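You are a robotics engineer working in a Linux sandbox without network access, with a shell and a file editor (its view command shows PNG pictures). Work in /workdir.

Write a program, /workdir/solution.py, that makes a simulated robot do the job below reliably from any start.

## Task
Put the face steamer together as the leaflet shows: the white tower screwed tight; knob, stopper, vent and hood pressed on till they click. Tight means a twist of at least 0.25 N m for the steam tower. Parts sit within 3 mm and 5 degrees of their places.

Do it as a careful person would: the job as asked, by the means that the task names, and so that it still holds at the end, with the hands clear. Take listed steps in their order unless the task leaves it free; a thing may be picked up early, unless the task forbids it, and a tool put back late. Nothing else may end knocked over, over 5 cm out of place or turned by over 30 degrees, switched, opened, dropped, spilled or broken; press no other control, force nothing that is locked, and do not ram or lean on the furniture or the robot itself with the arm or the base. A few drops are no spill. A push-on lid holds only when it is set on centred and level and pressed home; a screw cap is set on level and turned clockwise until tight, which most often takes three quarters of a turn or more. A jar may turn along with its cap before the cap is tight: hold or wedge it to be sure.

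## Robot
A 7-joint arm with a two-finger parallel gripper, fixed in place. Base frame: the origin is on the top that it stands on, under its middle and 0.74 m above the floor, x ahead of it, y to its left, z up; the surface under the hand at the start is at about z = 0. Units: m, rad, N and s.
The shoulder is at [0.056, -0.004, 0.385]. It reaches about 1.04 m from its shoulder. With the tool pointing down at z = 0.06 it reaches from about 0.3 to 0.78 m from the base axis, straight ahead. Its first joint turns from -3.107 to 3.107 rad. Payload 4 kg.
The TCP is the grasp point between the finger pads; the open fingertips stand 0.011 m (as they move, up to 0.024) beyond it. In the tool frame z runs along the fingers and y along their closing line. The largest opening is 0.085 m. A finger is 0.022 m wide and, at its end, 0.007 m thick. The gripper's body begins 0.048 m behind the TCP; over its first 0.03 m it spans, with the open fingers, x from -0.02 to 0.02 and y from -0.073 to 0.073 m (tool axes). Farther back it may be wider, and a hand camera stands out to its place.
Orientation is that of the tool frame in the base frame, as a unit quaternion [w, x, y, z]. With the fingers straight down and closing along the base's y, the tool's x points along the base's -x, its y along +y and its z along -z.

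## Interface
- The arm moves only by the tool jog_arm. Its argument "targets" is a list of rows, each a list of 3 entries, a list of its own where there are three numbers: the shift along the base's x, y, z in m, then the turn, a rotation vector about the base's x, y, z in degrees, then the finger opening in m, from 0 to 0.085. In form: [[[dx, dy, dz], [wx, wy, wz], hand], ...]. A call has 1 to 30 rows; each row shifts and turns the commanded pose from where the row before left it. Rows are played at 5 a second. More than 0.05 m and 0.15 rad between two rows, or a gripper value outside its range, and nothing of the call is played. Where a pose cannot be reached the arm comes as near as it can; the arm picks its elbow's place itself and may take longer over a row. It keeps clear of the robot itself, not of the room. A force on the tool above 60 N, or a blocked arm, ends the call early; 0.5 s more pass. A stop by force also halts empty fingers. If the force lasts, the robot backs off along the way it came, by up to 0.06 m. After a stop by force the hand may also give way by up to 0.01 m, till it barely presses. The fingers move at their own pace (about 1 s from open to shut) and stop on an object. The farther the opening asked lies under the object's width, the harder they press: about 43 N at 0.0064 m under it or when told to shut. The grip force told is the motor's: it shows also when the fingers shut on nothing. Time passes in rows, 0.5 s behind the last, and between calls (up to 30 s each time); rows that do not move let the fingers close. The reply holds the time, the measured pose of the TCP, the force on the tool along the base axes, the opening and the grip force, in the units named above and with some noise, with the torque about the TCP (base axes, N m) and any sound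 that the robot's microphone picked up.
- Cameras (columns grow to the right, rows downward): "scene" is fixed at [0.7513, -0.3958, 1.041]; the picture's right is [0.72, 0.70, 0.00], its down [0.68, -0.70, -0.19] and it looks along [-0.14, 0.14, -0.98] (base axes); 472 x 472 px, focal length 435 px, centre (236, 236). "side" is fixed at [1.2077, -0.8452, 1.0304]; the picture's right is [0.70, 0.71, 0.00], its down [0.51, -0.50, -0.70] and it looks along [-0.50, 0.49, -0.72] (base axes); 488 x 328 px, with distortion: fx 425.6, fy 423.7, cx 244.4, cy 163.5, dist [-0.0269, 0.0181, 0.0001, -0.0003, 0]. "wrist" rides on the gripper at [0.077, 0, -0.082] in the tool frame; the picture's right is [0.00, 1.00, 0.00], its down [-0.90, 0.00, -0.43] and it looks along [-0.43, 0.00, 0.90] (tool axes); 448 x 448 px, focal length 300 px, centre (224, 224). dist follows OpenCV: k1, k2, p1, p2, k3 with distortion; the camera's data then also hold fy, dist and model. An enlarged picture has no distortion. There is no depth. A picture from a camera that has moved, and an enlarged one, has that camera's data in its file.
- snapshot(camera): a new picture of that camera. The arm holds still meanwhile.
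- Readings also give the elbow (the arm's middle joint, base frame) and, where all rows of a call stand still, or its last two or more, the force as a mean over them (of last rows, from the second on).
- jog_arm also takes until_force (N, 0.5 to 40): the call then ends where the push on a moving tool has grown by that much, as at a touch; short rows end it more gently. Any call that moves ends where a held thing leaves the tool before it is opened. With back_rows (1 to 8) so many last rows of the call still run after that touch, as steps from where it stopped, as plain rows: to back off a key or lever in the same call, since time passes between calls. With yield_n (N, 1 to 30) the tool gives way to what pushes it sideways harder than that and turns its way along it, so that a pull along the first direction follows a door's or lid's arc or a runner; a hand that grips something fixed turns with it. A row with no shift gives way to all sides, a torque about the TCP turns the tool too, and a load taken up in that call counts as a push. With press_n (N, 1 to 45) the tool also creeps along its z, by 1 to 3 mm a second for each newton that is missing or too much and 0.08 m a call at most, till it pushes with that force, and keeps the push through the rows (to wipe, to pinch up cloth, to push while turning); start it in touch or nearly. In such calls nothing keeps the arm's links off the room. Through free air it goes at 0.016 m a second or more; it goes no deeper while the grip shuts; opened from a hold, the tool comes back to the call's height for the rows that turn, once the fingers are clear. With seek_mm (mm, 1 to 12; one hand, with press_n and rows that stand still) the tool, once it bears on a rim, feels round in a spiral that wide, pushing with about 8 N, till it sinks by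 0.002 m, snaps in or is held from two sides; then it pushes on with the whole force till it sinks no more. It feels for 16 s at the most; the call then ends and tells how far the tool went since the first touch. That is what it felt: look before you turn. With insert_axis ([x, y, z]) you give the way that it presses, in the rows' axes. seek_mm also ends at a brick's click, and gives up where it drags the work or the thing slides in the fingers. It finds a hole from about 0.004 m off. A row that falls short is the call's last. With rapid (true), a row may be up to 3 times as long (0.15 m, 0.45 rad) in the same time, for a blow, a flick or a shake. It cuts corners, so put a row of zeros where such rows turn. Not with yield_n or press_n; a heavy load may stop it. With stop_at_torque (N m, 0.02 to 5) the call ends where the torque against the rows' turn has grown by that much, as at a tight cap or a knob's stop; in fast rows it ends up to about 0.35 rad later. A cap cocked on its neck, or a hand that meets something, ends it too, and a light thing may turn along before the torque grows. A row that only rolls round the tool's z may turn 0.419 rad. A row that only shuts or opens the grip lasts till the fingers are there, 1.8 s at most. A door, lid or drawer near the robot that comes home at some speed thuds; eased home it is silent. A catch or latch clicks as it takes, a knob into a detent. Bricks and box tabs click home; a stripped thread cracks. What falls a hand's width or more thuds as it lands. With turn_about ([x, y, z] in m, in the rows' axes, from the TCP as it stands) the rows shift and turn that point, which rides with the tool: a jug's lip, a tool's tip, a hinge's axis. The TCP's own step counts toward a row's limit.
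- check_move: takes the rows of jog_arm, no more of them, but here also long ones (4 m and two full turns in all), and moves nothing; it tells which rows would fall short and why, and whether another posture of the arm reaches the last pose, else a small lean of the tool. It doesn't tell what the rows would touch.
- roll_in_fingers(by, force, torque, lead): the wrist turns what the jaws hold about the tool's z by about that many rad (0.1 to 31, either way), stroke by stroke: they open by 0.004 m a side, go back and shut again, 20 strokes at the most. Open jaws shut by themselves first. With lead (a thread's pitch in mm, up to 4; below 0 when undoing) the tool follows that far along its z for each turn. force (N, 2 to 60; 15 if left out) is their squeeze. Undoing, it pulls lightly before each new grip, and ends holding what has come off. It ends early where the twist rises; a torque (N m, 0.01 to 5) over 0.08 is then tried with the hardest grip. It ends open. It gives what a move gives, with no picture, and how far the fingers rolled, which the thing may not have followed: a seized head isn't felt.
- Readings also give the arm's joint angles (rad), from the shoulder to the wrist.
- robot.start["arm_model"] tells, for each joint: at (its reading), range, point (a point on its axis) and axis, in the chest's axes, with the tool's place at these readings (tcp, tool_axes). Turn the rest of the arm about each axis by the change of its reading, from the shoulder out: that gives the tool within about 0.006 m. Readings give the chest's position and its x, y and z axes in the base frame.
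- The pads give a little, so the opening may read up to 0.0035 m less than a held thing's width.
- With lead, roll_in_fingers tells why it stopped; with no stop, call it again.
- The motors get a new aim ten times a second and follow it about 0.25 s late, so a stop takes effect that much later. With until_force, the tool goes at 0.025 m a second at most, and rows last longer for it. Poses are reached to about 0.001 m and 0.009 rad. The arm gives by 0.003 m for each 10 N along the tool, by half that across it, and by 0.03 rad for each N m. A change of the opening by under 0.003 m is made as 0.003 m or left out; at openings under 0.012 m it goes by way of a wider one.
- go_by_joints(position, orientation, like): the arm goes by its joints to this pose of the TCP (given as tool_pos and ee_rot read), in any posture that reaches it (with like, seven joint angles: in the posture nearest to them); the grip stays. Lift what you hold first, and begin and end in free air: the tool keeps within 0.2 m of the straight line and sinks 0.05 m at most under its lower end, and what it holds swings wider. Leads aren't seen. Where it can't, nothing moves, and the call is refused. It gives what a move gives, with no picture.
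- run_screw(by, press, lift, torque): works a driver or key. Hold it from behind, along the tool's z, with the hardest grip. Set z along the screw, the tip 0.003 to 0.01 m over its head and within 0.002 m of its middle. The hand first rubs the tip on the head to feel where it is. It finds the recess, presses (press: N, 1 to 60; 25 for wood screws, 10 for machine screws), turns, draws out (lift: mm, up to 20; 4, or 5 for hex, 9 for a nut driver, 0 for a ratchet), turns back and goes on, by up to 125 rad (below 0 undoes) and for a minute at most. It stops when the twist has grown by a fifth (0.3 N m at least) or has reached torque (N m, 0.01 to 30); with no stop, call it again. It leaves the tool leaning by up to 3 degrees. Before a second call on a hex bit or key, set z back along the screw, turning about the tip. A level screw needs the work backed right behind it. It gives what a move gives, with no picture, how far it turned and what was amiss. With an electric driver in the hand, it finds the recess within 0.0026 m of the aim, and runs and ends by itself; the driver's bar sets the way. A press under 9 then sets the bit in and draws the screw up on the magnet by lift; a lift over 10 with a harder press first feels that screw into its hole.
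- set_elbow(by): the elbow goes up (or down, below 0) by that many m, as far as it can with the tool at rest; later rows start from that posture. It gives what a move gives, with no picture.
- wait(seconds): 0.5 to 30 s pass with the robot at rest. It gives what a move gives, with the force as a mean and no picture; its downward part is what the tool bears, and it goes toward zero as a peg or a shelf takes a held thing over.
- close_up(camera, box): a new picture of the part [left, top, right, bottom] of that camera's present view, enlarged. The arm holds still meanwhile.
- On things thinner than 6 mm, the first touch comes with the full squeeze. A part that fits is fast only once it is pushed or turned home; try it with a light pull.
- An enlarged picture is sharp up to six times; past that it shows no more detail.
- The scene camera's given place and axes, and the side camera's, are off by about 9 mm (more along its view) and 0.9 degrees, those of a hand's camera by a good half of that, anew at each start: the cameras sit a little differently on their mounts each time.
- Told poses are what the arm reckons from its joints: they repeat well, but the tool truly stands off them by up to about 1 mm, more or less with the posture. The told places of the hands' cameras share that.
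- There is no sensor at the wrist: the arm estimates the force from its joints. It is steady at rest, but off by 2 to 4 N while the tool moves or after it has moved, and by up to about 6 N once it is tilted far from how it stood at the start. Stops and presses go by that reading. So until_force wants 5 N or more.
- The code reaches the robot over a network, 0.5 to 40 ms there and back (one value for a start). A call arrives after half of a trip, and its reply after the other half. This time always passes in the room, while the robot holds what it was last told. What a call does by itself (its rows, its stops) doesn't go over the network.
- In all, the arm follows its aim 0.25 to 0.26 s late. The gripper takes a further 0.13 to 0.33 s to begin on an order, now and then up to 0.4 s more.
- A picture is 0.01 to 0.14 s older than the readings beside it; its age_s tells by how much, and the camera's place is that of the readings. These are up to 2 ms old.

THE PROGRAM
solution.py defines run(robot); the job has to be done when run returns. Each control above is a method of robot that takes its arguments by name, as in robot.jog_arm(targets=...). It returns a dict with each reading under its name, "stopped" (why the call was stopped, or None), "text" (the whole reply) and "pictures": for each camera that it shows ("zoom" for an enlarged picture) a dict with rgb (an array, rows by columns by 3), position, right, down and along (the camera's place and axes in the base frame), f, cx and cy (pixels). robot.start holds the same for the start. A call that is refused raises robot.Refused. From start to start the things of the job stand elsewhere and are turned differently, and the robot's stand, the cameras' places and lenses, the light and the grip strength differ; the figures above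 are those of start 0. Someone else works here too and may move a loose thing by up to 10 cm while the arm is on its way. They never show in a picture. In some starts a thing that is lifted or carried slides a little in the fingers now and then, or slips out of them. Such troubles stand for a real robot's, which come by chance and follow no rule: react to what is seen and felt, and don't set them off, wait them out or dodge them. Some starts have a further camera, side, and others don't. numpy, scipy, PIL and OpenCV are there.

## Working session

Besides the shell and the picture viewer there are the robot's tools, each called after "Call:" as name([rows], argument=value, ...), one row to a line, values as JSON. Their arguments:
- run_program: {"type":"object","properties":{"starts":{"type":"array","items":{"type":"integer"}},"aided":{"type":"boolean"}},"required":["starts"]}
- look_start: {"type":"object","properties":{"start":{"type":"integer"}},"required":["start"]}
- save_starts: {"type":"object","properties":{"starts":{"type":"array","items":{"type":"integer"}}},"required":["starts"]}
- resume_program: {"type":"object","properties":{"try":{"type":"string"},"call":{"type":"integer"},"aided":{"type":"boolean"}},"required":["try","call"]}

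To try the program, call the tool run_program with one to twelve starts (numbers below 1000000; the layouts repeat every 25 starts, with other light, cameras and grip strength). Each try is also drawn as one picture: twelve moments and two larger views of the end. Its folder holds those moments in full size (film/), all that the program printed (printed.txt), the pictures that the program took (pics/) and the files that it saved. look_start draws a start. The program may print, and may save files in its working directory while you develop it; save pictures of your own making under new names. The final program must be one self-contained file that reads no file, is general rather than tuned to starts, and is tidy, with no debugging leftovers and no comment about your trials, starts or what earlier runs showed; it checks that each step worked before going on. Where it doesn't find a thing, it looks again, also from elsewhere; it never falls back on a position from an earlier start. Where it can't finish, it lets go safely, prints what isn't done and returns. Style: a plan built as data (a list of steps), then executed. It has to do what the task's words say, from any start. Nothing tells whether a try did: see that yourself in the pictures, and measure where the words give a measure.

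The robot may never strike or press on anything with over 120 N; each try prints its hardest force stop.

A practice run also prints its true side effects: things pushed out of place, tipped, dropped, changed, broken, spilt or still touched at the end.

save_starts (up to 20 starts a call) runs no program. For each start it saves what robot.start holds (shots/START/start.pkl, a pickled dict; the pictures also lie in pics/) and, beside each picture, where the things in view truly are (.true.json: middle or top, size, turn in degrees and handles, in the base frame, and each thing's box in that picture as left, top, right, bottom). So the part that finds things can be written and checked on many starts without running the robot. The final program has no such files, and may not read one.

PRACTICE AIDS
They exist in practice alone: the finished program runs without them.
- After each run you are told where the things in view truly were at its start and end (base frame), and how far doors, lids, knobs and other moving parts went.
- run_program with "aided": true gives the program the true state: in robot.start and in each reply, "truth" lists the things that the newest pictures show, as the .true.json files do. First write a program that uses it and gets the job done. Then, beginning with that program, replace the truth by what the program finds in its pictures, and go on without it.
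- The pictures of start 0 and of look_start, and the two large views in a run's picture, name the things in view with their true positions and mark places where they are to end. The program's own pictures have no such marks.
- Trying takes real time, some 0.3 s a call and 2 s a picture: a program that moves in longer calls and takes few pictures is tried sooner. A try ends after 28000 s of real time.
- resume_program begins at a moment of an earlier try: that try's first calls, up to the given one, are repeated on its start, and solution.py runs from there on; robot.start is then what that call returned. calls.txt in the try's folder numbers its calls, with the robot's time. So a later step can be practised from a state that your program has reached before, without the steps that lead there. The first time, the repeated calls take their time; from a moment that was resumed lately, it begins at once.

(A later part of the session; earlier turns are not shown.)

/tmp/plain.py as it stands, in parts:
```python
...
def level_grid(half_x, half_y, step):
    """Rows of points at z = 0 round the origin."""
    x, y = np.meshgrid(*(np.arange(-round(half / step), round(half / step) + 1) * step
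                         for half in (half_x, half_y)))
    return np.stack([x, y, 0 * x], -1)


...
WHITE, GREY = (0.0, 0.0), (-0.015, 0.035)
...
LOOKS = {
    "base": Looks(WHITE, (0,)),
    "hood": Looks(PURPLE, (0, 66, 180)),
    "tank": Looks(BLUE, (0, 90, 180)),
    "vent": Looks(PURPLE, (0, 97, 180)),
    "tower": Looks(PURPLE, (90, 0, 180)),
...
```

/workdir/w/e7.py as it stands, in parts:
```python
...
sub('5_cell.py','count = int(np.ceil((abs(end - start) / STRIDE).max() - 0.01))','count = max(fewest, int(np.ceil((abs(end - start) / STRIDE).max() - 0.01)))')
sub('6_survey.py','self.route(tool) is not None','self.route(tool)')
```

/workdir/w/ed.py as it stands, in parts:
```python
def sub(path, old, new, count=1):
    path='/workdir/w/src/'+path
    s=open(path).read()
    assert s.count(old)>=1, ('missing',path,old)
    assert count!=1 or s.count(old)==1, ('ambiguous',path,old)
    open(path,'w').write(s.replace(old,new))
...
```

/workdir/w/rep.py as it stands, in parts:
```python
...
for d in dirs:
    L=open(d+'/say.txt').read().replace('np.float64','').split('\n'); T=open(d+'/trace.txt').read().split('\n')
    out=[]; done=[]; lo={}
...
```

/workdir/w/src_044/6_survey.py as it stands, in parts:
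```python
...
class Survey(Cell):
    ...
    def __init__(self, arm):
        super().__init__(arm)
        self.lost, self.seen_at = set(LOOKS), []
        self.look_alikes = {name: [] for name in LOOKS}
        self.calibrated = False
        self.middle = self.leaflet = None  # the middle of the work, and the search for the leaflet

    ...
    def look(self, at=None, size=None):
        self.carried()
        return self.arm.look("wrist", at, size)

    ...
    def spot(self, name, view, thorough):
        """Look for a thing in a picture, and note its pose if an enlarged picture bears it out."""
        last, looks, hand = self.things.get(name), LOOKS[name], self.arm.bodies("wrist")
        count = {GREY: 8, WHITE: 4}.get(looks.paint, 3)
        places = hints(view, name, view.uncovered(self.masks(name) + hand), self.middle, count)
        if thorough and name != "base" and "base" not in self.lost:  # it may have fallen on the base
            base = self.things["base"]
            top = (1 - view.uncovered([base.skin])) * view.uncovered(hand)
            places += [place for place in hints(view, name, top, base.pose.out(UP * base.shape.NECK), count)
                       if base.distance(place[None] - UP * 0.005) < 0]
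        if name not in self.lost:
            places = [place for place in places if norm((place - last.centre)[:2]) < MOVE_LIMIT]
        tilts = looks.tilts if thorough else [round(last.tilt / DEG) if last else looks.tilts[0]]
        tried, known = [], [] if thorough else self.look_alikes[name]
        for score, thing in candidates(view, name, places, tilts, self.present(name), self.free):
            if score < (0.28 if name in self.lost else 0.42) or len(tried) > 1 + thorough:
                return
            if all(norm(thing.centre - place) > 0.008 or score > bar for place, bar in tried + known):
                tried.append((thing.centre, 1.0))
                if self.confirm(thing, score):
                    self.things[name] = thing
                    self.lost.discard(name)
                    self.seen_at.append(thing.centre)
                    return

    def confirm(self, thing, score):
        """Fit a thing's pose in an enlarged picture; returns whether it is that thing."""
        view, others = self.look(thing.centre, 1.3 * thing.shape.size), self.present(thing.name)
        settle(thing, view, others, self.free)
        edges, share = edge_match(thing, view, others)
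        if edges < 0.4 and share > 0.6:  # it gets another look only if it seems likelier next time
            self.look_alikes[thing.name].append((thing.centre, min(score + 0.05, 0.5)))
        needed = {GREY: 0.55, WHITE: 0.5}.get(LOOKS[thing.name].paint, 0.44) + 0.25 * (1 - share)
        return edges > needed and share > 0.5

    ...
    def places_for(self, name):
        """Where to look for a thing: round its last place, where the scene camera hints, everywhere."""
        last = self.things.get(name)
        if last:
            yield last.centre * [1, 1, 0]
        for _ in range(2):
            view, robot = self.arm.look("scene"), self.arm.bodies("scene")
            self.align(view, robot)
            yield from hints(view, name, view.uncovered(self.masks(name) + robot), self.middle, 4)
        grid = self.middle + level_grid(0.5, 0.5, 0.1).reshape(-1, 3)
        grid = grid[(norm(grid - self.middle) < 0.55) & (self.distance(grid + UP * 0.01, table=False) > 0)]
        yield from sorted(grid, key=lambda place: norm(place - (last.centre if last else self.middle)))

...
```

```bash
cd /workdir; cat w/dev/watch.py | head -120; sed 's/np.float64//g' runs/044_start56/say.txt | awk '{n=$1; gsub(/[\[\]]/,"",n); if (n+0>=554) print}' | cut -c1-170
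```

```text
import traceback
def err(thing):
    T = TRUTH.get(thing.name)
    if not T: return 'no truth'
    return f"err{np.round((thing.centre - (UP*0 + T['centre']))[:2 if thing.name in ('base','leaflet') else 3] * 1000).astype(int)} tilt{thing.tilt / DEG:.0f}/{T['tilt']}"
def wrapm(cls, name, after=None, before=None):
    f = getattr(cls, name)
    def g(self, *a, **k):
        if before: before(self, *a, **k)
        r = f(self, *a, **k)
        if after: after(self, r, *a, **k)
        return r
    setattr(cls, name, g)
LAST = {}
_em = edge_match
def edge_match(thing, view, others, length=0.0005):
    r = _em(thing, view, others, length); LAST[thing.name] = np.round(r, 2); LAST['view'] = view; LAST['others'] = others; return r
def say(job, *a):
    with open('say.txt', 'a') as fh: print(f"[{job.arm.robot.n}]", *a, file=fh)
def shot(job, tag, *things):
    save_overlay(f"{job.arm.robot.n:04d}_{tag}", LAST['view'], things, LAST['others'])
def a_confirm(job, r, thing, *a):
    say(job, 'confirm', thing.name, r, LAST[thing.name], err(thing)); shot(job, 'confirm_' + thing.name, thing)
wrapm(Survey, 'confirm', a_confirm)
def a_track(job, r, name, view):
    if not r and LAST[name][1] > 0.15: say(job, 'track fails', name, LAST[name], err(job.things[name]))
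wrapm(Survey, 'track', a_track)
wrapm(Survey, 'place_leaflet', lambda job, r, s: say(job, 'leaflet', err(job.things['leaflet']), np.round(job.arm.mounts['scene'][:3] * 1000), (np.round(turn_between(true_thing('leaflet').pose.R, job.things['leaflet'].pose.R)[2] / DEG, 1) if 'leaflet' in TRUTH else '')))
wrapm(Survey, 'calibrate', lambda job, r: say(job, 'mount', np.round(job.arm.mounts['wrist'] * 1000, 1), LAST['base'], err(job.things['base'])))
wrapm(Survey, 'vantage', lambda job, r, t, *a: say(job, 'visit', np.round(t, 2), r is not None, sorted(job.lost)))
wrapm(Survey, 'look_round', lambda job, r: say(job, 'surveyed', job.arm.reading['time_s'], 'cpu', round(time.process_time()), [(n, err(t)) for n, t in job.things.items()]))
def a_sight(job, r, part, *a):
    LOG[-1]['fit'] = (part.name, tuple(part.pose))
    say(job, 'sight', part.name, LAST[part.name], err(part), 'gap', job.arm.gap, job.arm.grip_force); shot(job, 'sight_' + part.name, part)
wrapm(Job, 'sight', a_sight)
wrapm(Job, 'pick', before=lambda job, r: say(job, 'PICK', r.part.name, f'cost {r.cost:.2f} lean {np.arccos(-r.grasp.tool.R[2,2])/DEG:.0f} tool {np.arccos(-r.tool.R[2,2])/DEG:.0f}', np.round(r.tool.p, 3), np.round(r.grasp.tool.p * 1000, 1), round(r.grasp.opened, 4)))
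def b_hold(job): job._h = job.in_hand
def a_hold(job, r):
    d = job.in_hand.p - job._h.p; p = job.held
    say(job, 'hold', p.name, np.round(_em(p, LAST['view'], LAST['others']), 2), round(job.first_match, 2), 'slid', np.round(d * 1000, 1), np.round(turn_between(job._h.R, job.in_hand.R) / DEG, 1), err(p), f'foot {job.foot_height():.1f}', TRUTH[p.name]['foot_top_z'], job.arm.gap, job.arm.grip_force); shot(job, 'hold_' + p.name, p)
wrapm(Job, 'check_hold', a_hold, b_hold)
def a_seat(job, r, step):
    say(job, 'seat', LAST['base'], err(job.things['base'])); shot(job, 'seat_' + step.part, job.things['base'])
wrapm(Job, 'sight_seat', a_seat)
def a_on(job, r, step):
    T = TRUTH[step.part]; say(job, 'on seat', step.part, np.round(_em(r, LAST['view'], LAST['others']), 2), f'z {r.pose.p[2] * 1000:.1f} tilt {r.tilt/DEG:.1f} true', T['foot_top_z'], T['tilt'])
wrapm(Job, 'see_on_seat', lambda job, r, step: (a_on(job, r, step), shot(job, 'on_' + step.part, r)))
wrapm(Job, 'take_in_hand', lambda job, r, p: r and say(job, 'in hand', p.name, np.round(job.in_hand.p * 1000, 1), np.round((job.first_fit.p - job.in_hand.p) * 1000, 1)))
wrapm(Job, 'put_down', lambda job, r: say(job, 'put down', np.round(job.arm.tool.p, 3)))
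wrapm(Job, 'twist', lambda job, r, t: say(job, 'twist', len(t), r, job.arm.reading['wrist_torque'], np.round(job.arm.tool.p[2] * 1000, 1)))
wrapm(Job, 'back_off', before=lambda job, step: say(job, 'BACK OFF', sys.exc_info()[1]))
wrapm(Job, 'assemble', lambda job, r, s: say(job, 'DONE', s.part, job.arm.reading['time_s'], 'cpu', round(time.process_time())))
import sys
_run = run
def run(robot):
    try:
        _run(Spy(robot))
    except Exception:
        print(traceback.format_exc()[-900:])
    finally:
        pickle.dump(LOG, open('log.pkl', 'wb')); pickle.dump(TRUTH, open('end.pkl', 'wb'))
[554] on seat vent [0.65 0.67] z 123.2 tilt 0.1 true [0.122, 0.157] 0
[554] DONE vent 822.3 cpu 80
[554] PICK hood cost 1.41 lean 30 tool 30 [ 0.849 -0.268  0.081] [-10.  -51.3  81.3] 0.022
[560] sight hood [0.75 0.7 ] err[1 0 0] tilt0/0 gap 0.0221 0.0
[562] sight hood [0.72 0.52] err[1 0 0] tilt0/0 gap 0.0221 0.1
[566] sight hood [0.56 0.42] err[ 1 -2 -2] tilt0/3 gap 0.004 41.6
[566] in hand hood [-31.9 -51.1  75.2] [ 0.   0.  -2.1]
[571] hold hood [0.47 0.42] 0.57 slid [0. 0. 0.] [0. 0. 0.] err[ 1 -2 -2] tilt0/3 foot 171.9 [0.171, 0.244] 0.004 41.7
[573] seat [0.54 0.11] err[1 0] tilt0/0
[582] hold hood [0.47 0.4 ] 0.57 slid [ 1.4 -0.   3.2] [ 0.   4.6 -0. ] err[ 5 -5 -9] tilt6/8 foot 152.3 [0.15, 0.237] 0.004 41.4
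[582] BACK OFF it does not go onto its seat
[592] put down [ 0.394 -0.251  0.198]
[592] visit [ 0.42 -0.21  0.  ] True ['hood']
[596] confirm hood True [0.74 0.7 ] err[0 0 0] tilt0/0
[596] PICK hood cost 0.01 lean 0 tool 0 [ 0.4   -0.253  0.079] [  0.  -51.3  79. ] 0.022
[601] sight hood [0.67 0.74] err[ 1 -1  0] tilt0/0 gap 0.0221 0.0
[603] sight hood [0.76 0.52] err[1 0 0] tilt0/0 gap 0.0221 0.1
[607] sight hood [0.74 0.45] err[1 0 0] tilt0/0 gap 0.004 41.3
[607] in hand hood [  0.4 -50.6  78.5] [-0.1 -0.   0.3]
[613] hold hood [0.56 0.44] 0.75 slid [0. 0. 0.] [0. 0. 0.] err[0 0 0] tilt0/0 foot 171.8 [0.171, 0.238] 0.004 41.8
[615] seat [0.78 0.54] err[0 0] tilt0/0
[618] hold hood [0.64 0.33] 0.75 slid [0. 0. 0.] [0. 0. 0.] err[ 1 -1  0] tilt0/0 foot 128.1 [0.128, 0.194] 0.004 41.7
[626] seat [0.65 0.95] err[ 0 -1] tilt0/0
[627] on seat hood [0.68 0.63] z 127.6 tilt 0.2 true [0.128, 0.194] 0
[637] seat [0.62 0.86] err[0 0] tilt0/0
[638] on seat hood [0.7  0.52] z 126.6 tilt 0.3 true [0.127, 0.193] 0
[638] DONE hood 967.6 cpu 89
```

```bash
cd /workdir/w; PYTHONPATH=. python3 - <<'E'
from ed import sub
sub('6_survey.py', '''        self.look_alikes = {name: [] for name in LOOKS}
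''', '''        self.look_alikes = {name: [] for name in LOOKS}
        self.glimpses = {}  # places where too little showed to be sure of a thing
''')
sub('6_survey.py', '''        needed = {GREY: 0.55''', '''        if edges > 0.55 and share <= 0.5:
            self.glimpses.setdefault(thing.name, []).append(thing.centre * [1, 1, 0])
        needed = {GREY: 0.55''')
sub('6_survey.py', '''        """Where to look for a thing: round its last place, where the scene camera hints, everywhere."""''',
 '''        """Where to look for a thing: round its last place, where pictures hint at it, everywhere."""''')
sub('6_survey.py', '''        for _ in range(2):
            view, robot = self.arm.look("scene")''', '''        for _ in range(2):
            yield from self.glimpses.pop(name, [])
            view, robot = self.arm.look("scene")''')
sub('6_survey.py', '''        grid = self.middle + level_grid(0.5''', '''        yield from self.glimpses.pop(name, [])
        grid = self.middle + level_grid(0.5''')
sub('6_survey.py', '''                    self.lost.discard(name)
                    self.seen_at''', '''                    self.lost.discard(name)
                    self.glimpses.pop(name, None)
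                    self.seen_at''')
E
sed -i 's/\btrial\b/guess/g' src/*.py; grep -n "guess" src/*.py | head -30; cd ..; python3 w/build.py -o/tmp/plain.py; python3 /tmp/lint.py; python3 w/build.py w/dev/common.py w/dev/watch.py; OMP_NUM_THREADS=1 python3 w/kin.py 0 3
```

```text
src/3_vision.py:212:        guess = Thing(thing.name, thing.pose.shifted(shift))
src/3_vision.py:213:        refine(guess, [view], others, free, lengths)
src/3_vision.py:214:        fits.append((edge_match(guess, view, others)[0] - 0.03 * bool(fits), guess.pose))
src/6_survey.py:15:        guess = Thing("base", start)
src/6_survey.py:16:        for _, shift in best_shifts(guess, view, [], 0.03, 0.002, count=1):
src/6_survey.py:17:            guess.pose = start.shifted(shift)
src/6_survey.py:18:        refine(guess, [view], [], ROUGH, COARSE)
src/6_survey.py:19:        shown.append(view.project(guess.skin[::9]))
src/6_survey.py:82:        guess = Thing(name, thing.pose)
src/6_survey.py:83:        refine(guess, [view], others, ON_TABLE, COARSE)
src/6_survey.py:84:        edges, share = edge_match(guess, view, others)
src/6_survey.py:85:        edges *= edges > 0.6 or colour_match(guess, view, others) > 0.35
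src/6_survey.py:88:                thing.pose = guess.pose
src/7_job.py:226:        guess, others = Thing(self.held.name, pose), self.present(self.held.name)
src/7_job.py:227:        refine(guess, [view], others, freedom((3, 0, 3), (0, 4, 0), self.arm.tool.R), COARSE[2:] + FINE)
src/7_job.py:228:        return edge_match(guess, view, others)[0], guess.pose
src/7_job.py:241:            guess = Thing(part.name, before.turned(tool.R[:, 1] * angle, pads))
src/7_job.py:242:            for _, shift in best_shifts(guess, view, others, 0.014, 0.0015, tool.R.T[::2], count=2):
src/7_job.py:243:                fit = self.fit_in_hand(guess.pose.shifted(shift), view)
src/7_job.py:525:            guess = Thing(step.part, expected.pose.turned(lean, expected.centre).shifted(UP * rise / 2))
src/7_job.py:526:            for _, shift in best_shifts(guess, view, others, rise / 2 + 0.003, 0.0015, upward, count=1):
src/7_job.py:527:                fit = fitted(guess.pose.shifted(shift))
once: ['run']
outline {'eye'}
add {'scores'}
rest {'step'}
2138 lines; >100: 78 >110: 0 max 110
[]
3 tuck 1.0 cal 6 calls 337 hops 72 172s lamp 2/56/34 sw 0..56 lim -0.15 cpu 11 towe90:2.2/45 tw24 
```

Call:
run_program(starts=[50,51,52,53,54,55,57,58,59,60,62,63], aided=true)

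```text
start 50: the program ran to its end; ended at 848 s after 592 calls; force stops 0; side effects: none; picture: runs/045_start50/film.png
truly, at the start (base frame, m): steamer base middle [0.459, -0.248, 0.036], turned -93.0 degrees; scale filter middle [0.521, -0.061, 0.029], turned -86.0 degrees; teal boiler seal middle [0.357, -0.085, 0.004], turned 75.0 degrees; aroma cup middle [0.128, -0.27, 0.015], turned -83.0 degrees; lemon scent wick middle [0.354, 0.02, 0.018], turned -33.0 degrees; blue water tank middle [0.337, -0.189, 0.046], turned 38.0 degrees; timer knob middle [0.737, -0.232, 0.008], turned 176.0 degrees; steam tower middle [0.412, -0.426, 0.027], turned -6.0 degrees; purple steam vent middle [0.844, -0.302, 0.018], turned -68.0 degrees; steam hood middle [0.641, -0.093, 0.033], turned -24.0 degrees; tank stopper middle [0.647, -0.296, 0.01], turned -42.0 degrees; steamer leaflet middle [0.645, 0.112, 0.133], turned 0.0 degrees
truly, at the end (base frame, m): steamer base middle [0.459, -0.248, 0.036], turned -92.0 degrees; scale filter middle [0.469, -0.206, 0.058], turned -100.0 degrees; teal boiler seal middle [0.47, -0.206, 0.056], turned 57.0 degrees; aroma cup middle [0.469, -0.206, 0.127], turned -23.0 degrees; lemon scent wick middle [0.469, -0.207, 0.134], turned -49.0 degrees; blue water tank middle [0.47, -0.298, 0.074], turned 5.0 degrees; timer knob middle [0.422, -0.254, 0.062], turned 162.0 degrees; steam tower middle [0.469, -0.206, 0.097], turned 159.0 degrees; purple steam vent middle [0.469, -0.206, 0.139], turned -38.0 degrees; steam hood middle [0.469, -0.206, 0.16], turned -65.0 degrees; tank stopper middle [0.47, -0.298, 0.121], turned -57.0 degrees; steamer leaflet middle [0.645, 0.112, 0.133], turned 0.0 degrees
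knob: in place
filter: in place
seal: in place
tower: in place
cup: in place
wick: in place
tank: in place
stopper: in place
vent: in place
hood: in place

start 51: the program ran to its end; ended at 785 s after 581 calls; force stops 0; side effects: none; picture: runs/045_start51/film.png
truly, at the start (base frame, m): steamer base middle [0.532, -0.181, 0.036], turned -5.0 degrees; scale filter middle [0.429, -0.356, 0.029], turned 95.0 degrees; teal boiler seal middle [0.3, -0.384, 0.004], turned 128.0 degrees; aroma cup middle [0.379, -0.12, 0.015], turned -86.0 degrees; lemon scent wick middle [0.39, -0.196, 0.018], turned -2.0 degrees; blue water tank middle [0.723, -0.267, 0.046], turned 24.0 degrees; timer knob middle [0.424, -0.298, 0.008], turned -80.0 degrees; steam tower middle [0.35, -0.01, 0.027], turned -22.0 degrees; purple steam vent middle [0.597, -0.309, 0.018], turned 100.0 degrees; steam hood middle [0.742, -0.089, 0.033], turned -14.0 degrees; tank stopper middle [0.719, -0.382, 0.01], turned 50.0 degrees; steamer leaflet middle [0.645, 0.112, 0.133], turned 0.0 degrees
truly, at the end (base frame, m): steamer base middle [0.533, -0.181, 0.036], turned -5.0 degrees; scale filter middle [0.492, -0.169, 0.058], turned 110.0 degrees; teal boiler seal middle [0.492, -0.169, 0.056], turned 157.0 degrees; aroma cup middle [0.492, -0.169, 0.127], turned -86.0 degrees; lemon scent wick middle [0.492, -0.169, 0.134], turned 13.0 degrees; blue water tank middle [0.584, -0.173, 0.074], turned 23.0 degrees; timer knob middle [0.537, -0.218, 0.062], turned -50.0 degrees; steam tower middle [0.491, -0.169, 0.097], turned 142.0 degrees; purple steam vent middle [0.491, -0.169, 0.139], turned 145.0 degrees; steam hood middle [0.491, -0.169, 0.16], turned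 -15.0 degrees; tank stopper middle [0.584, -0.173, 0.121], turned 80.0 degrees; steamer leaflet middle [0.645, 0.112, 0.133], turned 0.0 degrees
knob: in place
filter: in place
seal: in place
tower: in place
cup: in place
wick: in place
tank: in place
stopper: in place
vent: in place
hood: in place

start 52: the program ran to its end; ended at 1059 s after 717 calls; force stops 0; side effects: none; picture: runs/045_start52/film.png
truly, at the start (base frame, m): steamer base middle [0.405, 0.196, 0.036], turned -144.0 degrees; scale filter middle [0.418, 0.002, 0.029], turned -6.0 degrees; teal boiler seal middle [0.602, 0.093, 0.004], turned -56.0 degrees; aroma cup middle [0.583, -0.025, 0.015], turned -108.0 degrees; lemon scent wick middle [0.511, -0.061, 0.018], turned 111.0 degrees; blue water tank middle [0.696, 0.509, 0.046], turned 2.0 degrees; timer knob middle [0.526, 0.135, 0.008], turned -154.0 degrees; steam tower middle [0.334, -0.1, 0.027], turned 47.0 degrees; purple steam vent middle [0.731, 0.372, 0.018], turned 131.0 degrees; steam hood middle [0.575, 0.362, 0.033], turned 40.0 degrees; tank stopper middle [0.698, 0.292, 0.01], turned -159.0 degrees
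truly, at the end (base frame, m): steamer base middle [0.406, 0.196, 0.036], turned -143.0 degrees; scale filter middle [0.444, 0.215, 0.058], turned 8.0 degrees; teal boiler seal middle [0.445, 0.215, 0.056], turned -36.0 degrees; aroma cup middle [0.444, 0.215, 0.127], turned -78.0 degrees; lemon scent wick middle [0.444, 0.215, 0.134], turned 144.0 degrees; blue water tank middle [0.373, 0.156, 0.074], turned 32.0 degrees; timer knob middle [0.377, 0.221, 0.062], turned -139.0 degrees; steam tower middle [0.444, 0.215, 0.097], turned -175.0 degrees; purple steam vent middle [0.444, 0.215, 0.139], turned 131.0 degrees; steam hood middle [0.444, 0.215, 0.16], turned 26.0 degrees; tank stopper middle [0.373, 0.156, 0.121], turned 103.0 degrees; steamer leaflet middle [0.353, 0.504, 0.133], turned 46.0 degrees
knob: in place
filter: in place
seal: things have been moved
seal: in place
tower: in place
cup: in place
wick: the arm did not get where it should (stopped in row 3: the held thing left the tool; the commanded pose is now the measured one)
wick: in place
tank: in place
stopper: it is no longer where it was
stopper: the arm did not get where it should (the held thing left the tool; the commanded pose is now the measured one)
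stopper: the arm did not get where it should (the held thing left the tool; the commanded pose is now the measured one)
stopper: in place
vent: in place
hood: in place

start 53: the program ran to its end; ended at 965 s after 695 calls; force stops 0; side effects: none; picture: runs/045_start53/film.png
truly, at the start (base frame, m): steamer base middle [0.187, -0.478, 0.036], turned -50.0 degrees; scale filter middle [0.109, -0.317, 0.029], turned -34.0 degrees; teal boiler seal middle [0.051, -0.565, 0.004], turned -30.0 degrees; aroma cup middle [0.213, -0.302, 0.015], turned -91.0 degrees; lemon scent wick middle [0.08, -0.262, 0.018], turned -118.0 degrees; blue water tank middle [0.324, -0.609, 0.046], turned -19.0 degrees; timer knob middle [0.255, -0.4, 0.008], turned -159.0 degrees; steam tower middle [-0.013, -0.426, 0.027], turned 176.0 degrees; purple steam vent middle [0.101, -0.674, 0.018], turned 30.0 degrees; steam hood middle [0.499, -0.657, 0.033], turned 86.0 degrees; tank stopper middle [0.301, -0.799, 0.01], turned -114.0 degrees
truly, at the end (base frame, m): steamer base middle [0.132, -0.515, 0.036], turned -46.0 degrees; scale filter middle [0.109, -0.479, 0.058], turned -38.0 degrees; teal boiler seal middle [0.109, -0.48, 0.056], turned -14.0 degrees; aroma cup middle [0.108, -0.48, 0.127], turned -122.0 degrees; lemon scent wick middle [0.108, -0.479, 0.134], turned -115.0 degrees; blue water tank middle [0.175, -0.544, 0.074], turned -34.0 degrees; timer knob middle [0.11, -0.546, 0.062], turned 129.0 degrees; steam tower middle [0.108, -0.479, 0.097], turned -99.0 degrees; purple steam vent middle [0.108, -0.479, 0.139], turned 30.0 degrees; steam hood middle [0.108, -0.479, 0.16], turned 57.0 degrees; tank stopper middle [0.175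, -0.544, 0.121], turned -98.0 degrees
knob: the base has been moved
knob: in place
filter: in place
seal: in place
tower: the base is no longer where it was
tower: in place
cup: it has slid in the fingers
cup: in place
wick: in place
tank: in place
stopper: in place
vent: in place
hood: it does not go onto its seat
hood: in place

start 54: the program ran to its end; ended at 797 s after 590 calls; force stops 0; side effects: none; picture: runs/045_start54/film.png
truly, at the start (base frame, m): steamer base middle [0.436, -0.212, 0.036], turned -1.0 degrees; scale filter middle [0.336, -0.324, 0.029], turned 80.0 degrees; teal boiler seal middle [0.114, -0.248, 0.004], turned 144.0 degrees; aroma cup middle [-0.007, -0.22, 0.015], turned 87.0 degrees; lemon scent wick middle [0.435, -0.105, 0.018], turned -167.0 degrees; blue water tank middle [0.693, -0.405, 0.046], turned -1.0 degrees; timer knob middle [0.68, -0.283, 0.008], turned -137.0 degrees; steam tower middle [0.451, -0.382, 0.027], turned 99.0 degrees; purple steam vent middle [0.704, -0.055, 0.018], turned -6.0 degrees; steam hood middle [0.53, -0.078, 0.033], turned 96.0 degrees; tank stopper middle [0.791, -0.343, 0.01], turned 157.0 degrees; steamer leaflet middle [0.67, 0.109, 0.133], turned 0.0 degrees
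truly, at the end (base frame, m): steamer base middle [0.436, -0.214, 0.036], turned -1.0 degrees; scale filter middle [0.395, -0.204, 0.058], turned 94.0 degrees; teal boiler seal middle [0.395, -0.205, 0.056], turned 155.0 degrees; aroma cup middle [0.395, -0.205, 0.127], turned 165.0 degrees; lemon scent wick middle [0.395, -0.205, 0.134], turned 163.0 degrees; blue water tank middle [0.487, -0.203, 0.074], turned 14.0 degrees; timer knob middle [0.444, -0.251, 0.062], turned -153.0 degrees; steam tower middle [0.395, -0.204, 0.097], turned 171.0 degrees; purple steam vent middle [0.395, -0.204, 0.139], turned -37.0 degrees; steam hood middle [0.395, -0.204, 0.16], turned 66.0 degrees; tank stopper middle [0.487, -0.203, 0.121], turned 158.0 degrees
knob: in place
filter: in place
seal: in place
tower: in place
cup: in place
wick: in place
tank: in place
stopper: in place
vent: in place
hood: in place

start 55: the program ran to its end; ended at 786 s after 582 calls; force stops 0; side effects: none; picture: runs/045_start55/film.png
truly, at the start (base frame, m): steamer base middle [0.329, 0.294, 0.036], turned 112.0 degrees; scale filter middle [0.468, 0.208, 0.029], turned -141.0 degrees; teal boiler seal middle [0.35, 0.077, 0.004], turned -100.0 degrees; aroma cup middle [0.174, 0.279, 0.015], turned 17.0 degrees; lemon scent wick middle [0.185, 0.351, 0.018], turned 83.0 degrees; blue water tank middle [0.432, 0.134, 0.046], turned 79.0 degrees; timer knob middle [0.848, 0.161, 0.008], turned 44.0 degrees; steam tower middle [0.199, 0.021, 0.027], turned 11.0 degrees; purple steam vent middle [0.602, 0.159, 0.018], turned -5.0 degrees; steam hood middle [0.688, 0.35, 0.033], turned -109.0 degrees; tank stopper middle [0.645, 0.238, 0.01], turned 95.0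 degrees; steamer leaflet middle [0.595, 0.562, 0.133], turned 0.0 degrees
truly, at the end (base frame, m): steamer base middle [0.329, 0.293, 0.036], turned 111.0 degrees; scale filter middle [0.337, 0.251, 0.058], turned -126.0 degrees; teal boiler seal middle [0.336, 0.251, 0.056], turned -72.0 degrees; aroma cup middle [0.335, 0.251, 0.127], turned -13.0 degrees; lemon scent wick middle [0.336, 0.251, 0.134], turned 53.0 degrees; blue water tank middle [0.3, 0.336, 0.074], turned 125.0 degrees; timer knob middle [0.361, 0.314, 0.062], turned 103.0 degrees; steam tower middle [0.336, 0.251, 0.097], turned -142.0 degrees; purple steam vent middle [0.336, 0.251, 0.139], turned 25.0 degrees; steam hood middle [0.336, 0.251, 0.16], turned -77.0 degrees; tank stopper middle [0.3, 0.336, 0.121], turned 140.0 degrees
knob: in place
filter: in place
seal: in place
tower: in place
cup: in place
wick: in place
tank: in place
stopper: in place
vent: in place
hood: in place

start 57: the program ran to its end; ended at 884 s after 636 calls; force stops 0; side effects: none; picture: runs/045_start57/film.png
truly, at the start (base frame, m): steamer base middle [0.643, 0.17, 0.036], turned -99.0 degrees; scale filter middle [0.515, 0.408, 0.029], turned -161.0 degrees; teal boiler seal middle [0.495, 0.289, 0.004], turned -80.0 degrees; aroma cup middle [0.157, 0.121, 0.015], turned 66.0 degrees; lemon scent wick middle [0.306, 0.251, 0.018], turned -124.0 degrees; blue water tank middle [0.726, 0.347, 0.046], turned 13.0 degrees; timer knob middle [0.776, 0.039, 0.008], turned 25.0 degrees; steam tower middle [0.385, 0.129, 0.027], turned -99.0 degrees; purple steam vent middle [0.62, 0.343, 0.018], turned 109.0 degrees; steam hood middle [0.871, 0.387, 0.033], turned -106.0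 degrees; tank stopper middle [0.616, 0.435, 0.01], turned 130.0 degrees; red spindle cap middle [0.02, 0.388, 0.008], turned 0.0 degrees; crank knob middle [-0.055, 0.398, 0.019], turned 0.0 degrees; mill crank middle [-0.018, 0.313, 0.012], turned 0.0 degrees; fineness ring middle [0.035, 0.228, 0.006], turned 0.0 degrees
truly, at the end (base frame, m): steamer base middle [0.643, 0.171, 0.036], turned -98.0 degrees; scale filter middle [0.657, 0.211, 0.058], turned 169.0 degrees; teal boiler seal middle [0.658, 0.211, 0.056], turned -109.0 degrees; aroma cup middle [0.657, 0.212, 0.127], turned 141.0 degrees; lemon scent wick middle [0.657, 0.211, 0.134], turned -154.0 degrees; blue water tank middle [0.648, 0.119, 0.074], turned 13.0 degrees; timer knob middle [0.605, 0.168, 0.062], turned 39.0 degrees; steam tower middle [0.657, 0.211, 0.097], turned 10.0 degrees; purple steam vent middle [0.657, 0.211, 0.139], turned 94.0 degrees; steam hood middle [0.657, 0.211, 0.16], turned -145.0 degrees; tank stopper middle [0.648, 0.119, 0.121], turned 100.0 degrees; steamer leaflet middle [0.667, 0.59, 0.133], turned 6.0 degrees
knob: in place
filter: in place
seal: it is no longer where it was
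seal: in place
tower: in place
cup: in place
wick: in place
tank: in place
stopper: in place
vent: in place
hood: in place

start 58: the program ran to its end; ended at 810 s after 601 calls; force stops 0; side effects: none; picture: runs/045_start58/film.png
truly, at the start (base frame, m): steamer base middle [0.532, 0.111, 0.036], turned -135.0 degrees; scale filter middle [0.756, 0.123, 0.029], turned 51.0 degrees; teal boiler seal middle [0.594, 0.431, 0.004], turned 135.0 degrees; aroma cup middle [0.589, 0.309, 0.015], turned 42.0 degrees; lemon scent wick middle [0.675, 0.121, 0.018], turned -15.0 degrees; blue water tank middle [0.345, -0.03, 0.046], turned -35.0 degrees; timer knob middle [0.297, 0.067, 0.008], turned 9.0 degrees; steam tower middle [0.667, 0.229, 0.027], turned -103.0 degrees; purple steam vent middle [0.582, -0.001, 0.018], turned -63.0 degrees; steam hood middle [0.401, 0.267, 0.033], turned 41.0 degrees; tank stopper middle [0.322, -0.176, 0.01], turned 154.0 degrees; steamer leaflet middle [0.576, -0.251, 0.133], turned -131.0 degrees
truly, at the end (base frame, m): steamer base middle [0.534, 0.112, 0.036], turned -136.0 degrees; scale filter middle [0.57, 0.135, 0.058], turned 50.0 degrees; teal boiler seal middle [0.57, 0.136, 0.056], turned 105.0 degrees; aroma cup middle [0.57, 0.136, 0.127], turned 28.0 degrees; lemon scent wick middle [0.569, 0.136, 0.134], turned -15.0 degrees; blue water tank middle [0.507, 0.068, 0.074], turned -21.0 degrees; timer knob middle [0.502, 0.133, 0.062], turned 8.0 degrees; steam tower middle [0.569, 0.136, 0.097], turned -173.0 degrees; purple steam vent middle [0.569, 0.136, 0.139], turned -34.0 degrees; steam hood middle [0.569, 0.136, 0.16], turned 26.0 degrees; tank stopper middle [0.507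, 0.068, 0.121], turned -161.0 degrees; steamer leaflet middle [0.576, -0.251, 0.133], turned -131.0 degrees
knob: in place
filter: in place
seal: in place
tower: in place
cup: in place
wick: in place
tank: in place
stopper: in place
vent: in place
hood: in place

start 59: the program ran to its end; ended at 799 s after 578 calls; force stops 0; side effects: none; picture: runs/045_start59/film.png
truly, at the start (base frame, m): steamer base middle [0.384, 0.326, 0.036], turned 94.0 degrees; scale filter middle [0.538, 0.283, 0.029], turned 107.0 degrees; teal boiler seal middle [0.56, 0.154, 0.004], turned 179.0 degrees; aroma cup middle [0.165, 0.126, 0.015], turned -93.0 degrees; lemon scent wick middle [0.219, 0.349, 0.018], turned -109.0 degrees; blue water tank middle [0.529, 0.365, 0.046], turned -170.0 degrees; timer knob middle [0.672, 0.368, 0.008], turned -38.0 degrees; steam tower middle [0.343, 0.088, 0.027], turned 16.0 degrees; purple steam vent middle [0.659, 0.256, 0.018], turned 159.0 degrees; steam hood middle [0.867, 0.193, 0.033], turned -43.0 degrees; tank stopper middle [0.741, 0.19, 0.01], turned -163.0 degrees; steamer leaflet middle [0.606, 0.58, 0.133], turned -1.0 degrees
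truly, at the end (base frame, m): steamer base middle [0.385, 0.327, 0.036], turned 93.0 degrees; scale filter middle [0.38, 0.284, 0.058], turned 121.0 degrees; teal boiler seal middle [0.38, 0.285, 0.056], turned -149.0 degrees; aroma cup middle [0.38, 0.284, 0.127], turned -60.0 degrees; lemon scent wick middle [0.379, 0.284, 0.134], turned -123.0 degrees; blue water tank middle [0.371, 0.376, 0.074], turned -170.0 degrees; timer knob middle [0.422, 0.337, 0.062], turned -24.0 degrees; steam tower middle [0.38, 0.284, 0.097], turned -144.0 degrees; purple steam vent middle [0.38, 0.284, 0.139], turned 174.0 degrees; steam hood middle [0.38, 0.284, 0.16], turned -26.0 degrees; tank stopper middle [0.371, 0.376, 0.121], turned -133.0 degrees; steamer leaflet middle [0.606, 0.58, 0.133], turned -1.0 degrees
knob: in place
filter: in place
seal: in place
tower: in place
cup: in place
wick: in place
tank: in place
stopper: in place
vent: in place
hood: in place

start 60: the program ran to its end; ended at 815 s after 597 calls; force stops 0; side effects: none; picture: runs/045_start60/film.png
truly, at the start (base frame, m): steamer base middle [0.329, -0.062, 0.036], turned 74.0 degrees; scale filter middle [0.265, -0.387, 0.029], turned 7.0 degrees; teal boiler seal middle [0.263, -0.287, 0.004], turned 131.0 degrees; aroma cup middle [0.417, -0.212, 0.015], turned 42.0 degrees; lemon scent wick middle [0.453, -0.279, 0.018], turned 127.0 degrees; blue water tank middle [0.64, -0.178, 0.046], turned 79.0 degrees; timer knob middle [0.488, -0.085, 0.008], turned -55.0 degrees; steam tower middle [0.487, -0.4, 0.027], turned -41.0 degrees; purple steam vent middle [0.586, -0.389, 0.018], turned -167.0 degrees; steam hood middle [0.645, -0.061, 0.033], turned -82.0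 degrees; tank stopper middle [0.807, -0.257, 0.01], turned -34.0 degrees
truly, at the end (base frame, m): steamer base middle [0.328, -0.062, 0.036], turned 74.0 degrees; scale filter middle [0.309, -0.1, 0.057], turned 49.0 degrees; teal boiler seal middle [0.309, -0.1, 0.056], turned 177.0 degrees; aroma cup middle [0.308, -0.101, 0.127], turned 57.0 degrees; lemon scent wick middle [0.308, -0.1, 0.134], turned 143.0 degrees; blue water tank middle [0.331, -0.011, 0.074], turned 108.0 degrees; timer knob middle [0.366, -0.065, 0.062], turned -55.0 degrees; steam tower middle [0.308, -0.1, 0.097], turned 160.0 degrees; purple steam vent middle [0.308, -0.1, 0.139], turned -152.0 degrees; steam hood middle [0.308, -0.1, 0.16], turned -127.0 degrees; tank stopper middle [0.331, -0.011, 0.121], turned 56.0 degrees
knob: in place
filter: in place
seal: in place
tower: in place
cup: in place
wick: in place
tank: in place
stopper: in place
vent: in place
hood: in place

start 62: the program ran to its end; ended at 812 s after 600 calls; force stops 0; side effects: none; picture: runs/045_start62/film.png
truly, at the start (base frame, m): steamer base middle [0.516, 0.175, 0.036], turned -38.0 degrees; scale filter middle [0.641, 0.213, 0.029], turned -130.0 degrees; teal boiler seal middle [0.695, 0.376, 0.004], turned 51.0 degrees; aroma cup middle [0.615, 0.57, 0.015], turned -76.0 degrees; lemon scent wick middle [0.648, 0.296, 0.018], turned 62.0 degrees; blue water tank middle [0.439, 0.382, 0.046], turned 133.0 degrees; timer knob middle [0.528, -0.055, 0.008], turned 57.0 degrees; steam tower middle [0.69, 0.119, 0.027], turned 45.0 degrees; purple steam vent middle [0.355, 0.231, 0.018], turned -175.0 degrees; steam hood middle [0.349, 0.001, 0.033], turned -146.0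 degrees; tank stopper middle [0.45, 0.06, 0.01], turned 47.0 degrees; steamer leaflet middle [0.646, -0.143, 0.133], turned -135.0 degrees
truly, at the end (base frame, m): steamer base middle [0.516, 0.175, 0.036], turned -39.0 degrees; scale filter middle [0.489, 0.207, 0.058], turned -115.0 degrees; teal boiler seal middle [0.489, 0.208, 0.056], turned -6.0 degrees; aroma cup middle [0.489, 0.207, 0.127], turned -72.0 degrees; lemon scent wick middle [0.488, 0.207, 0.134], turned 62.0 degrees; blue water tank middle [0.563, 0.152, 0.074], turned 102.0 degrees; timer knob middle [0.499, 0.141, 0.062], turned 71.0 degrees; steam tower middle [0.489, 0.207, 0.097], turned 142.0 degrees; purple steam vent middle [0.489, 0.207, 0.139], turned -175.0 degrees; steam hood middle [0.489, 0.207, 0.16], turned -129.0 degrees; tank stopper middle [0.563, 0.152, 0.121], turned 47.0 degrees; steamer leaflet middle [0.646, -0.143, 0.133], turned -135.0 degrees
knob: in place
filter: in place
seal: the fingers did not close on it as they should
seal: in place
tower: in place
cup: the fingers did not close on it as they should
cup: in place
wick: in place
tank: in place
stopper: in place
vent: in place
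hood: in place

start 63: the program ran to its end; ended at 1368 s after 966 calls; force stops 0; side effects: none; picture: runs/045_start63/film.png
truly, at the start (base frame, m): steamer base middle [0.408, -0.133, 0.036], turned -72.0 degrees; scale filter middle [0.237, -0.216, 0.029], turned 144.0 degrees; teal boiler seal middle [0.145, -0.307, 0.004], turned 65.0 degrees; aroma cup middle [0.481, -0.286, 0.015], turned 51.0 degrees; lemon scent wick middle [0.272, -0.302, 0.018], turned 1.0 degrees; blue water tank middle [0.585, -0.062, 0.046], turned -104.0 degrees; timer knob middle [0.725, -0.322, 0.008], turned 34.0 degrees; steam tower middle [0.606, -0.251, 0.027], turned -79.0 degrees; purple steam vent middle [0.501, -0.483, 0.018], turned 27.0 degrees; steam hood middle [0.932, -0.233, 0.033], turned 148.0 degrees; tank stopper middle [0.699, -0.115, 0.01], turned 135.0 degrees; steamer leaflet middle [0.634, 0.101, 0.133], turned 4.0 degrees
truly, at the end (base frame, m): steamer base middle [0.407, -0.133, 0.036], turned -72.0 degrees; scale filter middle [0.402, -0.09, 0.058], turned -170.0 degrees; teal boiler seal middle [0.402, -0.091, 0.056], turned 124.0 degrees; aroma cup middle [0.402, -0.091, 0.127], turned 90.0 degrees; lemon scent wick middle [0.401, -0.091, 0.134], turned 46.0 degrees; blue water tank middle [0.435, -0.176, 0.074], turned -126.0 degrees; timer knob middle [0.375, -0.152, 0.062], turned 73.0 degrees; steam tower middle [0.402, -0.09, 0.097], turned 157.0 degrees; purple steam vent middle [0.402, -0.09, 0.139], turned 72.0 degrees; steam hood middle [0.402, -0.09, 0.16], turned 137.0 degrees; tank stopper middle [0.435, -0.176, 0.121], turned 118.0 degrees; steamer leaflet middle [0.634, 0.101, 0.133], turned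 4.0 degrees
knob: in place
filter: in place
seal: in place
tower: in place
cup: the arm did not get where it should (stopped in row 6: the held thing left the tool; the commanded pose is now the measured one)
cup: in place
wick: in place
tank: the arm did not get where it should (the held thing left the tool; the commanded pose is now the measured one)
tank: in place
stopper: the arm did not get where it should (the held thing left the tool; the commanded pose is now the measured one)
stopper: it is no longer where it was
stopper: in place
vent: in place
hood: the arm did not get where it should (stopped in row 3: the held thing left the tool; the commanded pose is now the measured one)
hood: in place
```

```bash
cd /workdir; cp -r w/src w/src_045; N=9 python3 w/rep.py 045 | cut -c1-150
```

```text
== 045_start50 survey[94] knob[138] filt[186] seal[241] put Mz1.02 towe[376] cup[405] wick[432] tank[460] stop[500] vent[547] hood[589]
   [54] confirm stopper False [0.75 0.45] err[ 3 -2 0] tilt0/0
   [118] seek
   [209] seek
   [254] sight tower [0.25 0.93] err[-1 -1 0] tilt90/91 gap 0.0527 37.9
   [384] sight cup [0.32 1. ] err[-1 -1 0] tilt0/0 gap 0.0575 0.0
   [388] sight cup [0.37 0.94] err[ 0 -1 0] tilt0/0 gap 0.0394 47.4
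   [416] sight wick [0.37 0.57] err[ 1 -1 0] tilt0/0 gap 0.0207 4.1
   [432] on seat wick [0.63 0.64] z 116.7 tilt 4.5 true [0.116, 0.152] 0
   [563] hold hood [0.57 0.59] 0.61 slid [ 0.6 -0. 1. ] [-0. -0.1 0. ] err[-1 0 -1] tilt0/0 foot 171.1 [0.172, 0.238] 0.0041 44.7
   ... 10
== 045_start51 survey[81] knob[122] filt[173] seal[227] put Mz0.82 towe[367] cup[396] wick[423] tank[451] stop[492] vent[534] hood[578]
== 045_start52 survey[77] knob[119] filt[158] seal[221] put Mz1.62 towe[359] cup[393] wick[439] tank[469] put stop[631] vent[673] hood[714]
   [162] BACK OFF things have been moved
   [405] BACK OFF the arm did not get where it should (stopped in row 3: the held thing left the tool; the commanded pose is now the measured one)
   [460] seat [0.6 0.12] err[-2 0] tilt0/0
   [477] sight stopper [0.1 1. ] err[-59 12 0] tilt0/0 gap 0.0489 0.0
   [477] BACK OFF it is no longer where it was
   [496] BACK OFF the arm did not get where it should (the held thing left the tool; the commanded pose is now the measured one)
   [496] ['heard: thud', 'stopped: the held thing left the tool; the commanded pose is now the measured one']
   [502] PICK stopper cost 5.71 lean 120 tool 60 [0.637 0.266 0.024] [16.7 0. -4.2] 0.048
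   [518] BACK OFF the arm did not get where it should (the held thing left the tool; the commanded pose is now the measured one)
   ... 15
== 045_start53 survey[79] knob[125] filt[171] seal[234] put Mz0.83 towe[398] put cup[466] wick[498] tank[525] stop[571] vent[610] put hood[692]
   [95] BACK OFF the base has been moved
   [200] seat [0.62 0.63] err[-2 0] tilt0/0
   [255] hold tower [0.66 0.84] 0.77 slid [ 0.4 -0. 1.3] [0. 0.6 0. ] err[-2 1 -1] tilt1/1 foot 106.1 [0.106, 0.182] 0.0528 51.6
   [351] BACK OFF the base is no longer where it was
   [379] seat [0.61 0.68] err[-2 0] tilt0/0
   [397] seat [0.71 0.55] err[-2 -1] tilt0/0
   [411] sight cup [0.34 0.95] err[-1 0 0] tilt0/0 gap 0.0388 52.3
   [416] hold cup [0.48 0.87] 0.66 slid [-1.2 -0. 0.9] [0. 1.7 0. ] err[-2 2 -5] tilt2/0 foot 148.1 [0.153, 0.184] 0.0384 50.1
   [418] seat [0.67 0.48] err[-2 0] tilt0/0
   ... 26
== 045_start54 survey[78] knob[122] filt[169] seal[239] put Mz0.75 towe[370] cup[399] wick[426] tank[455] stop[503] vent[544] hood[587]
   [83] confirm stopper False [0.59 0.55] err[-1 -1 0] tilt0/0
   [240] PICK tower cost 2.67 lean 72 tool 18 [ 0.449 -0.376 0.036] [-9.5 0. 43.7] 0.0716
   [281] hold tower [0.6 0.88] 0.66 slid [-0.8 0. 0.1] [-0. 0.5 0. ] err[-1 0 -1] tilt1/0 foot 106.3 [0.107, 0.181] 0.0525 40.9
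   [399] on seat cup [0.59 0.12] z 109.4 tilt 4.6 true [0.112, 0.142] 0
   [521] hold vent [0.55 0.9 ] 0.62 slid [ 0.8 -0. 0.7] [-0. 0.1 0. ] err[-1 -1 0] tilt0/0 foot 166.7 [0.167, 0.202] 0.0508 58.6
== 045_start55 survey[74] knob[115] filt[164] seal[218] put Mz0.54 towe[366] cup[397] wick[424] tank[453] stop[495] vent[535] hood[579]
   [18] leaflet err[ 1 18] tilt0/0 [-10. -7. 2.] 0.0
   [36] leaflet err[22 9] tilt0/0 [-11. 1. -0.] 0.0
   [43] confirm vent False [0.61 0.43] err[-1 0 0] tilt0/0
   [86] sight knob [0.32 0.81] err[0 0 0] tilt0/0 gap 0.0257 53.7
   [175] sight seal [0.41 0.62] err[0 0 0] tilt0/0 gap 0.0086 54.8
   [373] sight cup [0.35 1. ] err[0 0 0] tilt0/0 gap 0.0581 0.1
   [377] sight cup [0.36 0.96] err[0 0 0] tilt0/0 gap 0.0402 53.2
   [408] sight wick [0.36 0.59] err[0 1 0] tilt0/0 gap 0.0207 4.1
   [547] sight hood [0.38 0.49] err[0 1 0] tilt0/0 gap 0.0039 50.9
== 045_start57 survey[80] knob[122] filt[166] seal[259] put Mz0.82 towe[390] cup[425] wick[454] tank[482] stop[525] vent[565] put hood[633]
   [58] confirm filter False [0.71 0.49] err[-1 1 0] tilt0/0
   [171] sight seal [0.02 0.86] err[ -2 -89 0] tilt0/0 gap 0.0259 0.0
   [171] BACK OFF it is no longer where it was
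   [260] PICK tower cost 2.33 lean 30 tool 60 [0.382 0.117 0.032] [ 5. 0. 49.8] 0.0716
   [314] seat [0.71 0.93] err[-2 0] tilt0/0
   [326] seat [0.67 0.83] err[-2 1] tilt0/0
   [361] seat [0.54 0.81] err[-2 0] tilt0/0
   [578] sight hood [0.45 0.43] err[ 2 1 -5] tilt0/5 gap 0.0037 46.5
   [584] hold hood [0.46 0.41] 0.44 slid [ 1.2 0. -2.5] [ 0. 0.5 -0. ] err[ 1 0 -2] tilt1/5 foot 175.2 [0.17, 0.25] 0.0037 46.7
== 045_start58 survey[84] knob[129] filt[173] seal[244] put Mz1.04 towe[383] cup[412] wick[439] tank[468] stop[512] vent[556] hood[598]
   [108] seek
   [245] PICK tower cost 2.56 lean 60 tool 30 [0.664 0.221 0.035] [-8.7 0. 46.5] 0.0716
   [252] sight tower [0.33 1. ] err[0 1 0] tilt90/91 gap 0.0718 0.1
   [264] hold tower [0.64 1. ] 0.66 slid [ 0.4 -0. 0.7] [ 0. -0.1 -0. ] err[1 1 0] tilt0/1 foot 107.2 [0.106, 0.181] 0.0526 46.5
   [523] sight vent [0.26 0.83] err[ 0 1 -1] tilt0/0 gap 0.0507 46.4
== 045_start59 survey[76] knob[119] filt[162] seal[226] put Mz1.03 towe[360] cup[390] wick[422] tank[449] stop[491] vent[530] hood[575]
== 045_start60 survey[94] knob[135] filt[176] seal[237] put Mz0.74 towe[374] cup[402] wick[433] tank[463] stop[508] vent[549] hood[594]
   [272] sight tower [0.32 0.97] err[-1 0 0] tilt0/0 gap 0.0714 0.1
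== 045_start62 survey[75] knob[118] filt[161] seal[240] put Mz0.50 towe[375] cup[420] wick[447] tank[475] stop[514] vent[554] hood[597]
   [174] BACK OFF the fingers did not close on it as they should
   [241] PICK tower cost 2.79 lean 72 tool 23 [0.695 0.126 0.036] [-9.5 0. 43.7] 0.0716
   [387] BACK OFF the fingers did not close on it as they should
   [403] sight cup [0.35 0.85] err[ 0 -1 0] tilt0/0 gap 0.0389 29.5
   [474] seat [0.76 0.59] err[ 0 -2] tilt0/0
   [504] seat [0.78 0.6 ] err[ 0 -2] tilt0/0
== 045_start63 survey[83] knob[125] filt[169] seal[225] put Mz0.46 towe[363] put cup[440] wick[467] put tank[547] put stop[833] vent[874] put hood[960
   [270] hold tower [0.47 0.91] 0.67 slid [1.2 0. 1.4] [-0. 0.1 -0. ] err[2 0 3] tilt0/1 foot 105.9 [0.103, 0.178] 0.0521 40.6
   [278] hold tower [0.59 0.89] 0.67 slid [-0.5 0. 2. ] [0. 0.2 0. ] err[1 0 0] tilt0/0 foot 65.9 [0.066, 0.14] 0.0521 40.9
   [376] BACK OFF the arm did not get where it should (stopped in row 6: the held thing left the tool; the commanded pose is now the measured one)
   [376] ['heard: thud', 'stopped in row 6: the held thing left the tool; the commanded pose is now the measured one']
   [389] sight cup [0.34 1. ] err[ 1 -1 0] tilt80/80 gap 0.0581 0.1
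   [393] sight cup [0.23 0.75] err[ 1 -1 1] tilt80/81 gap 0.0393 42.0
   [398] ] it found no way there; nothing moved
   [398] ] it found no way there; nothing moved
   [417] sight cup [0.29 1. ] err[1 0 0] tilt0/0 gap 0.0578 0.1
   ... 27
```

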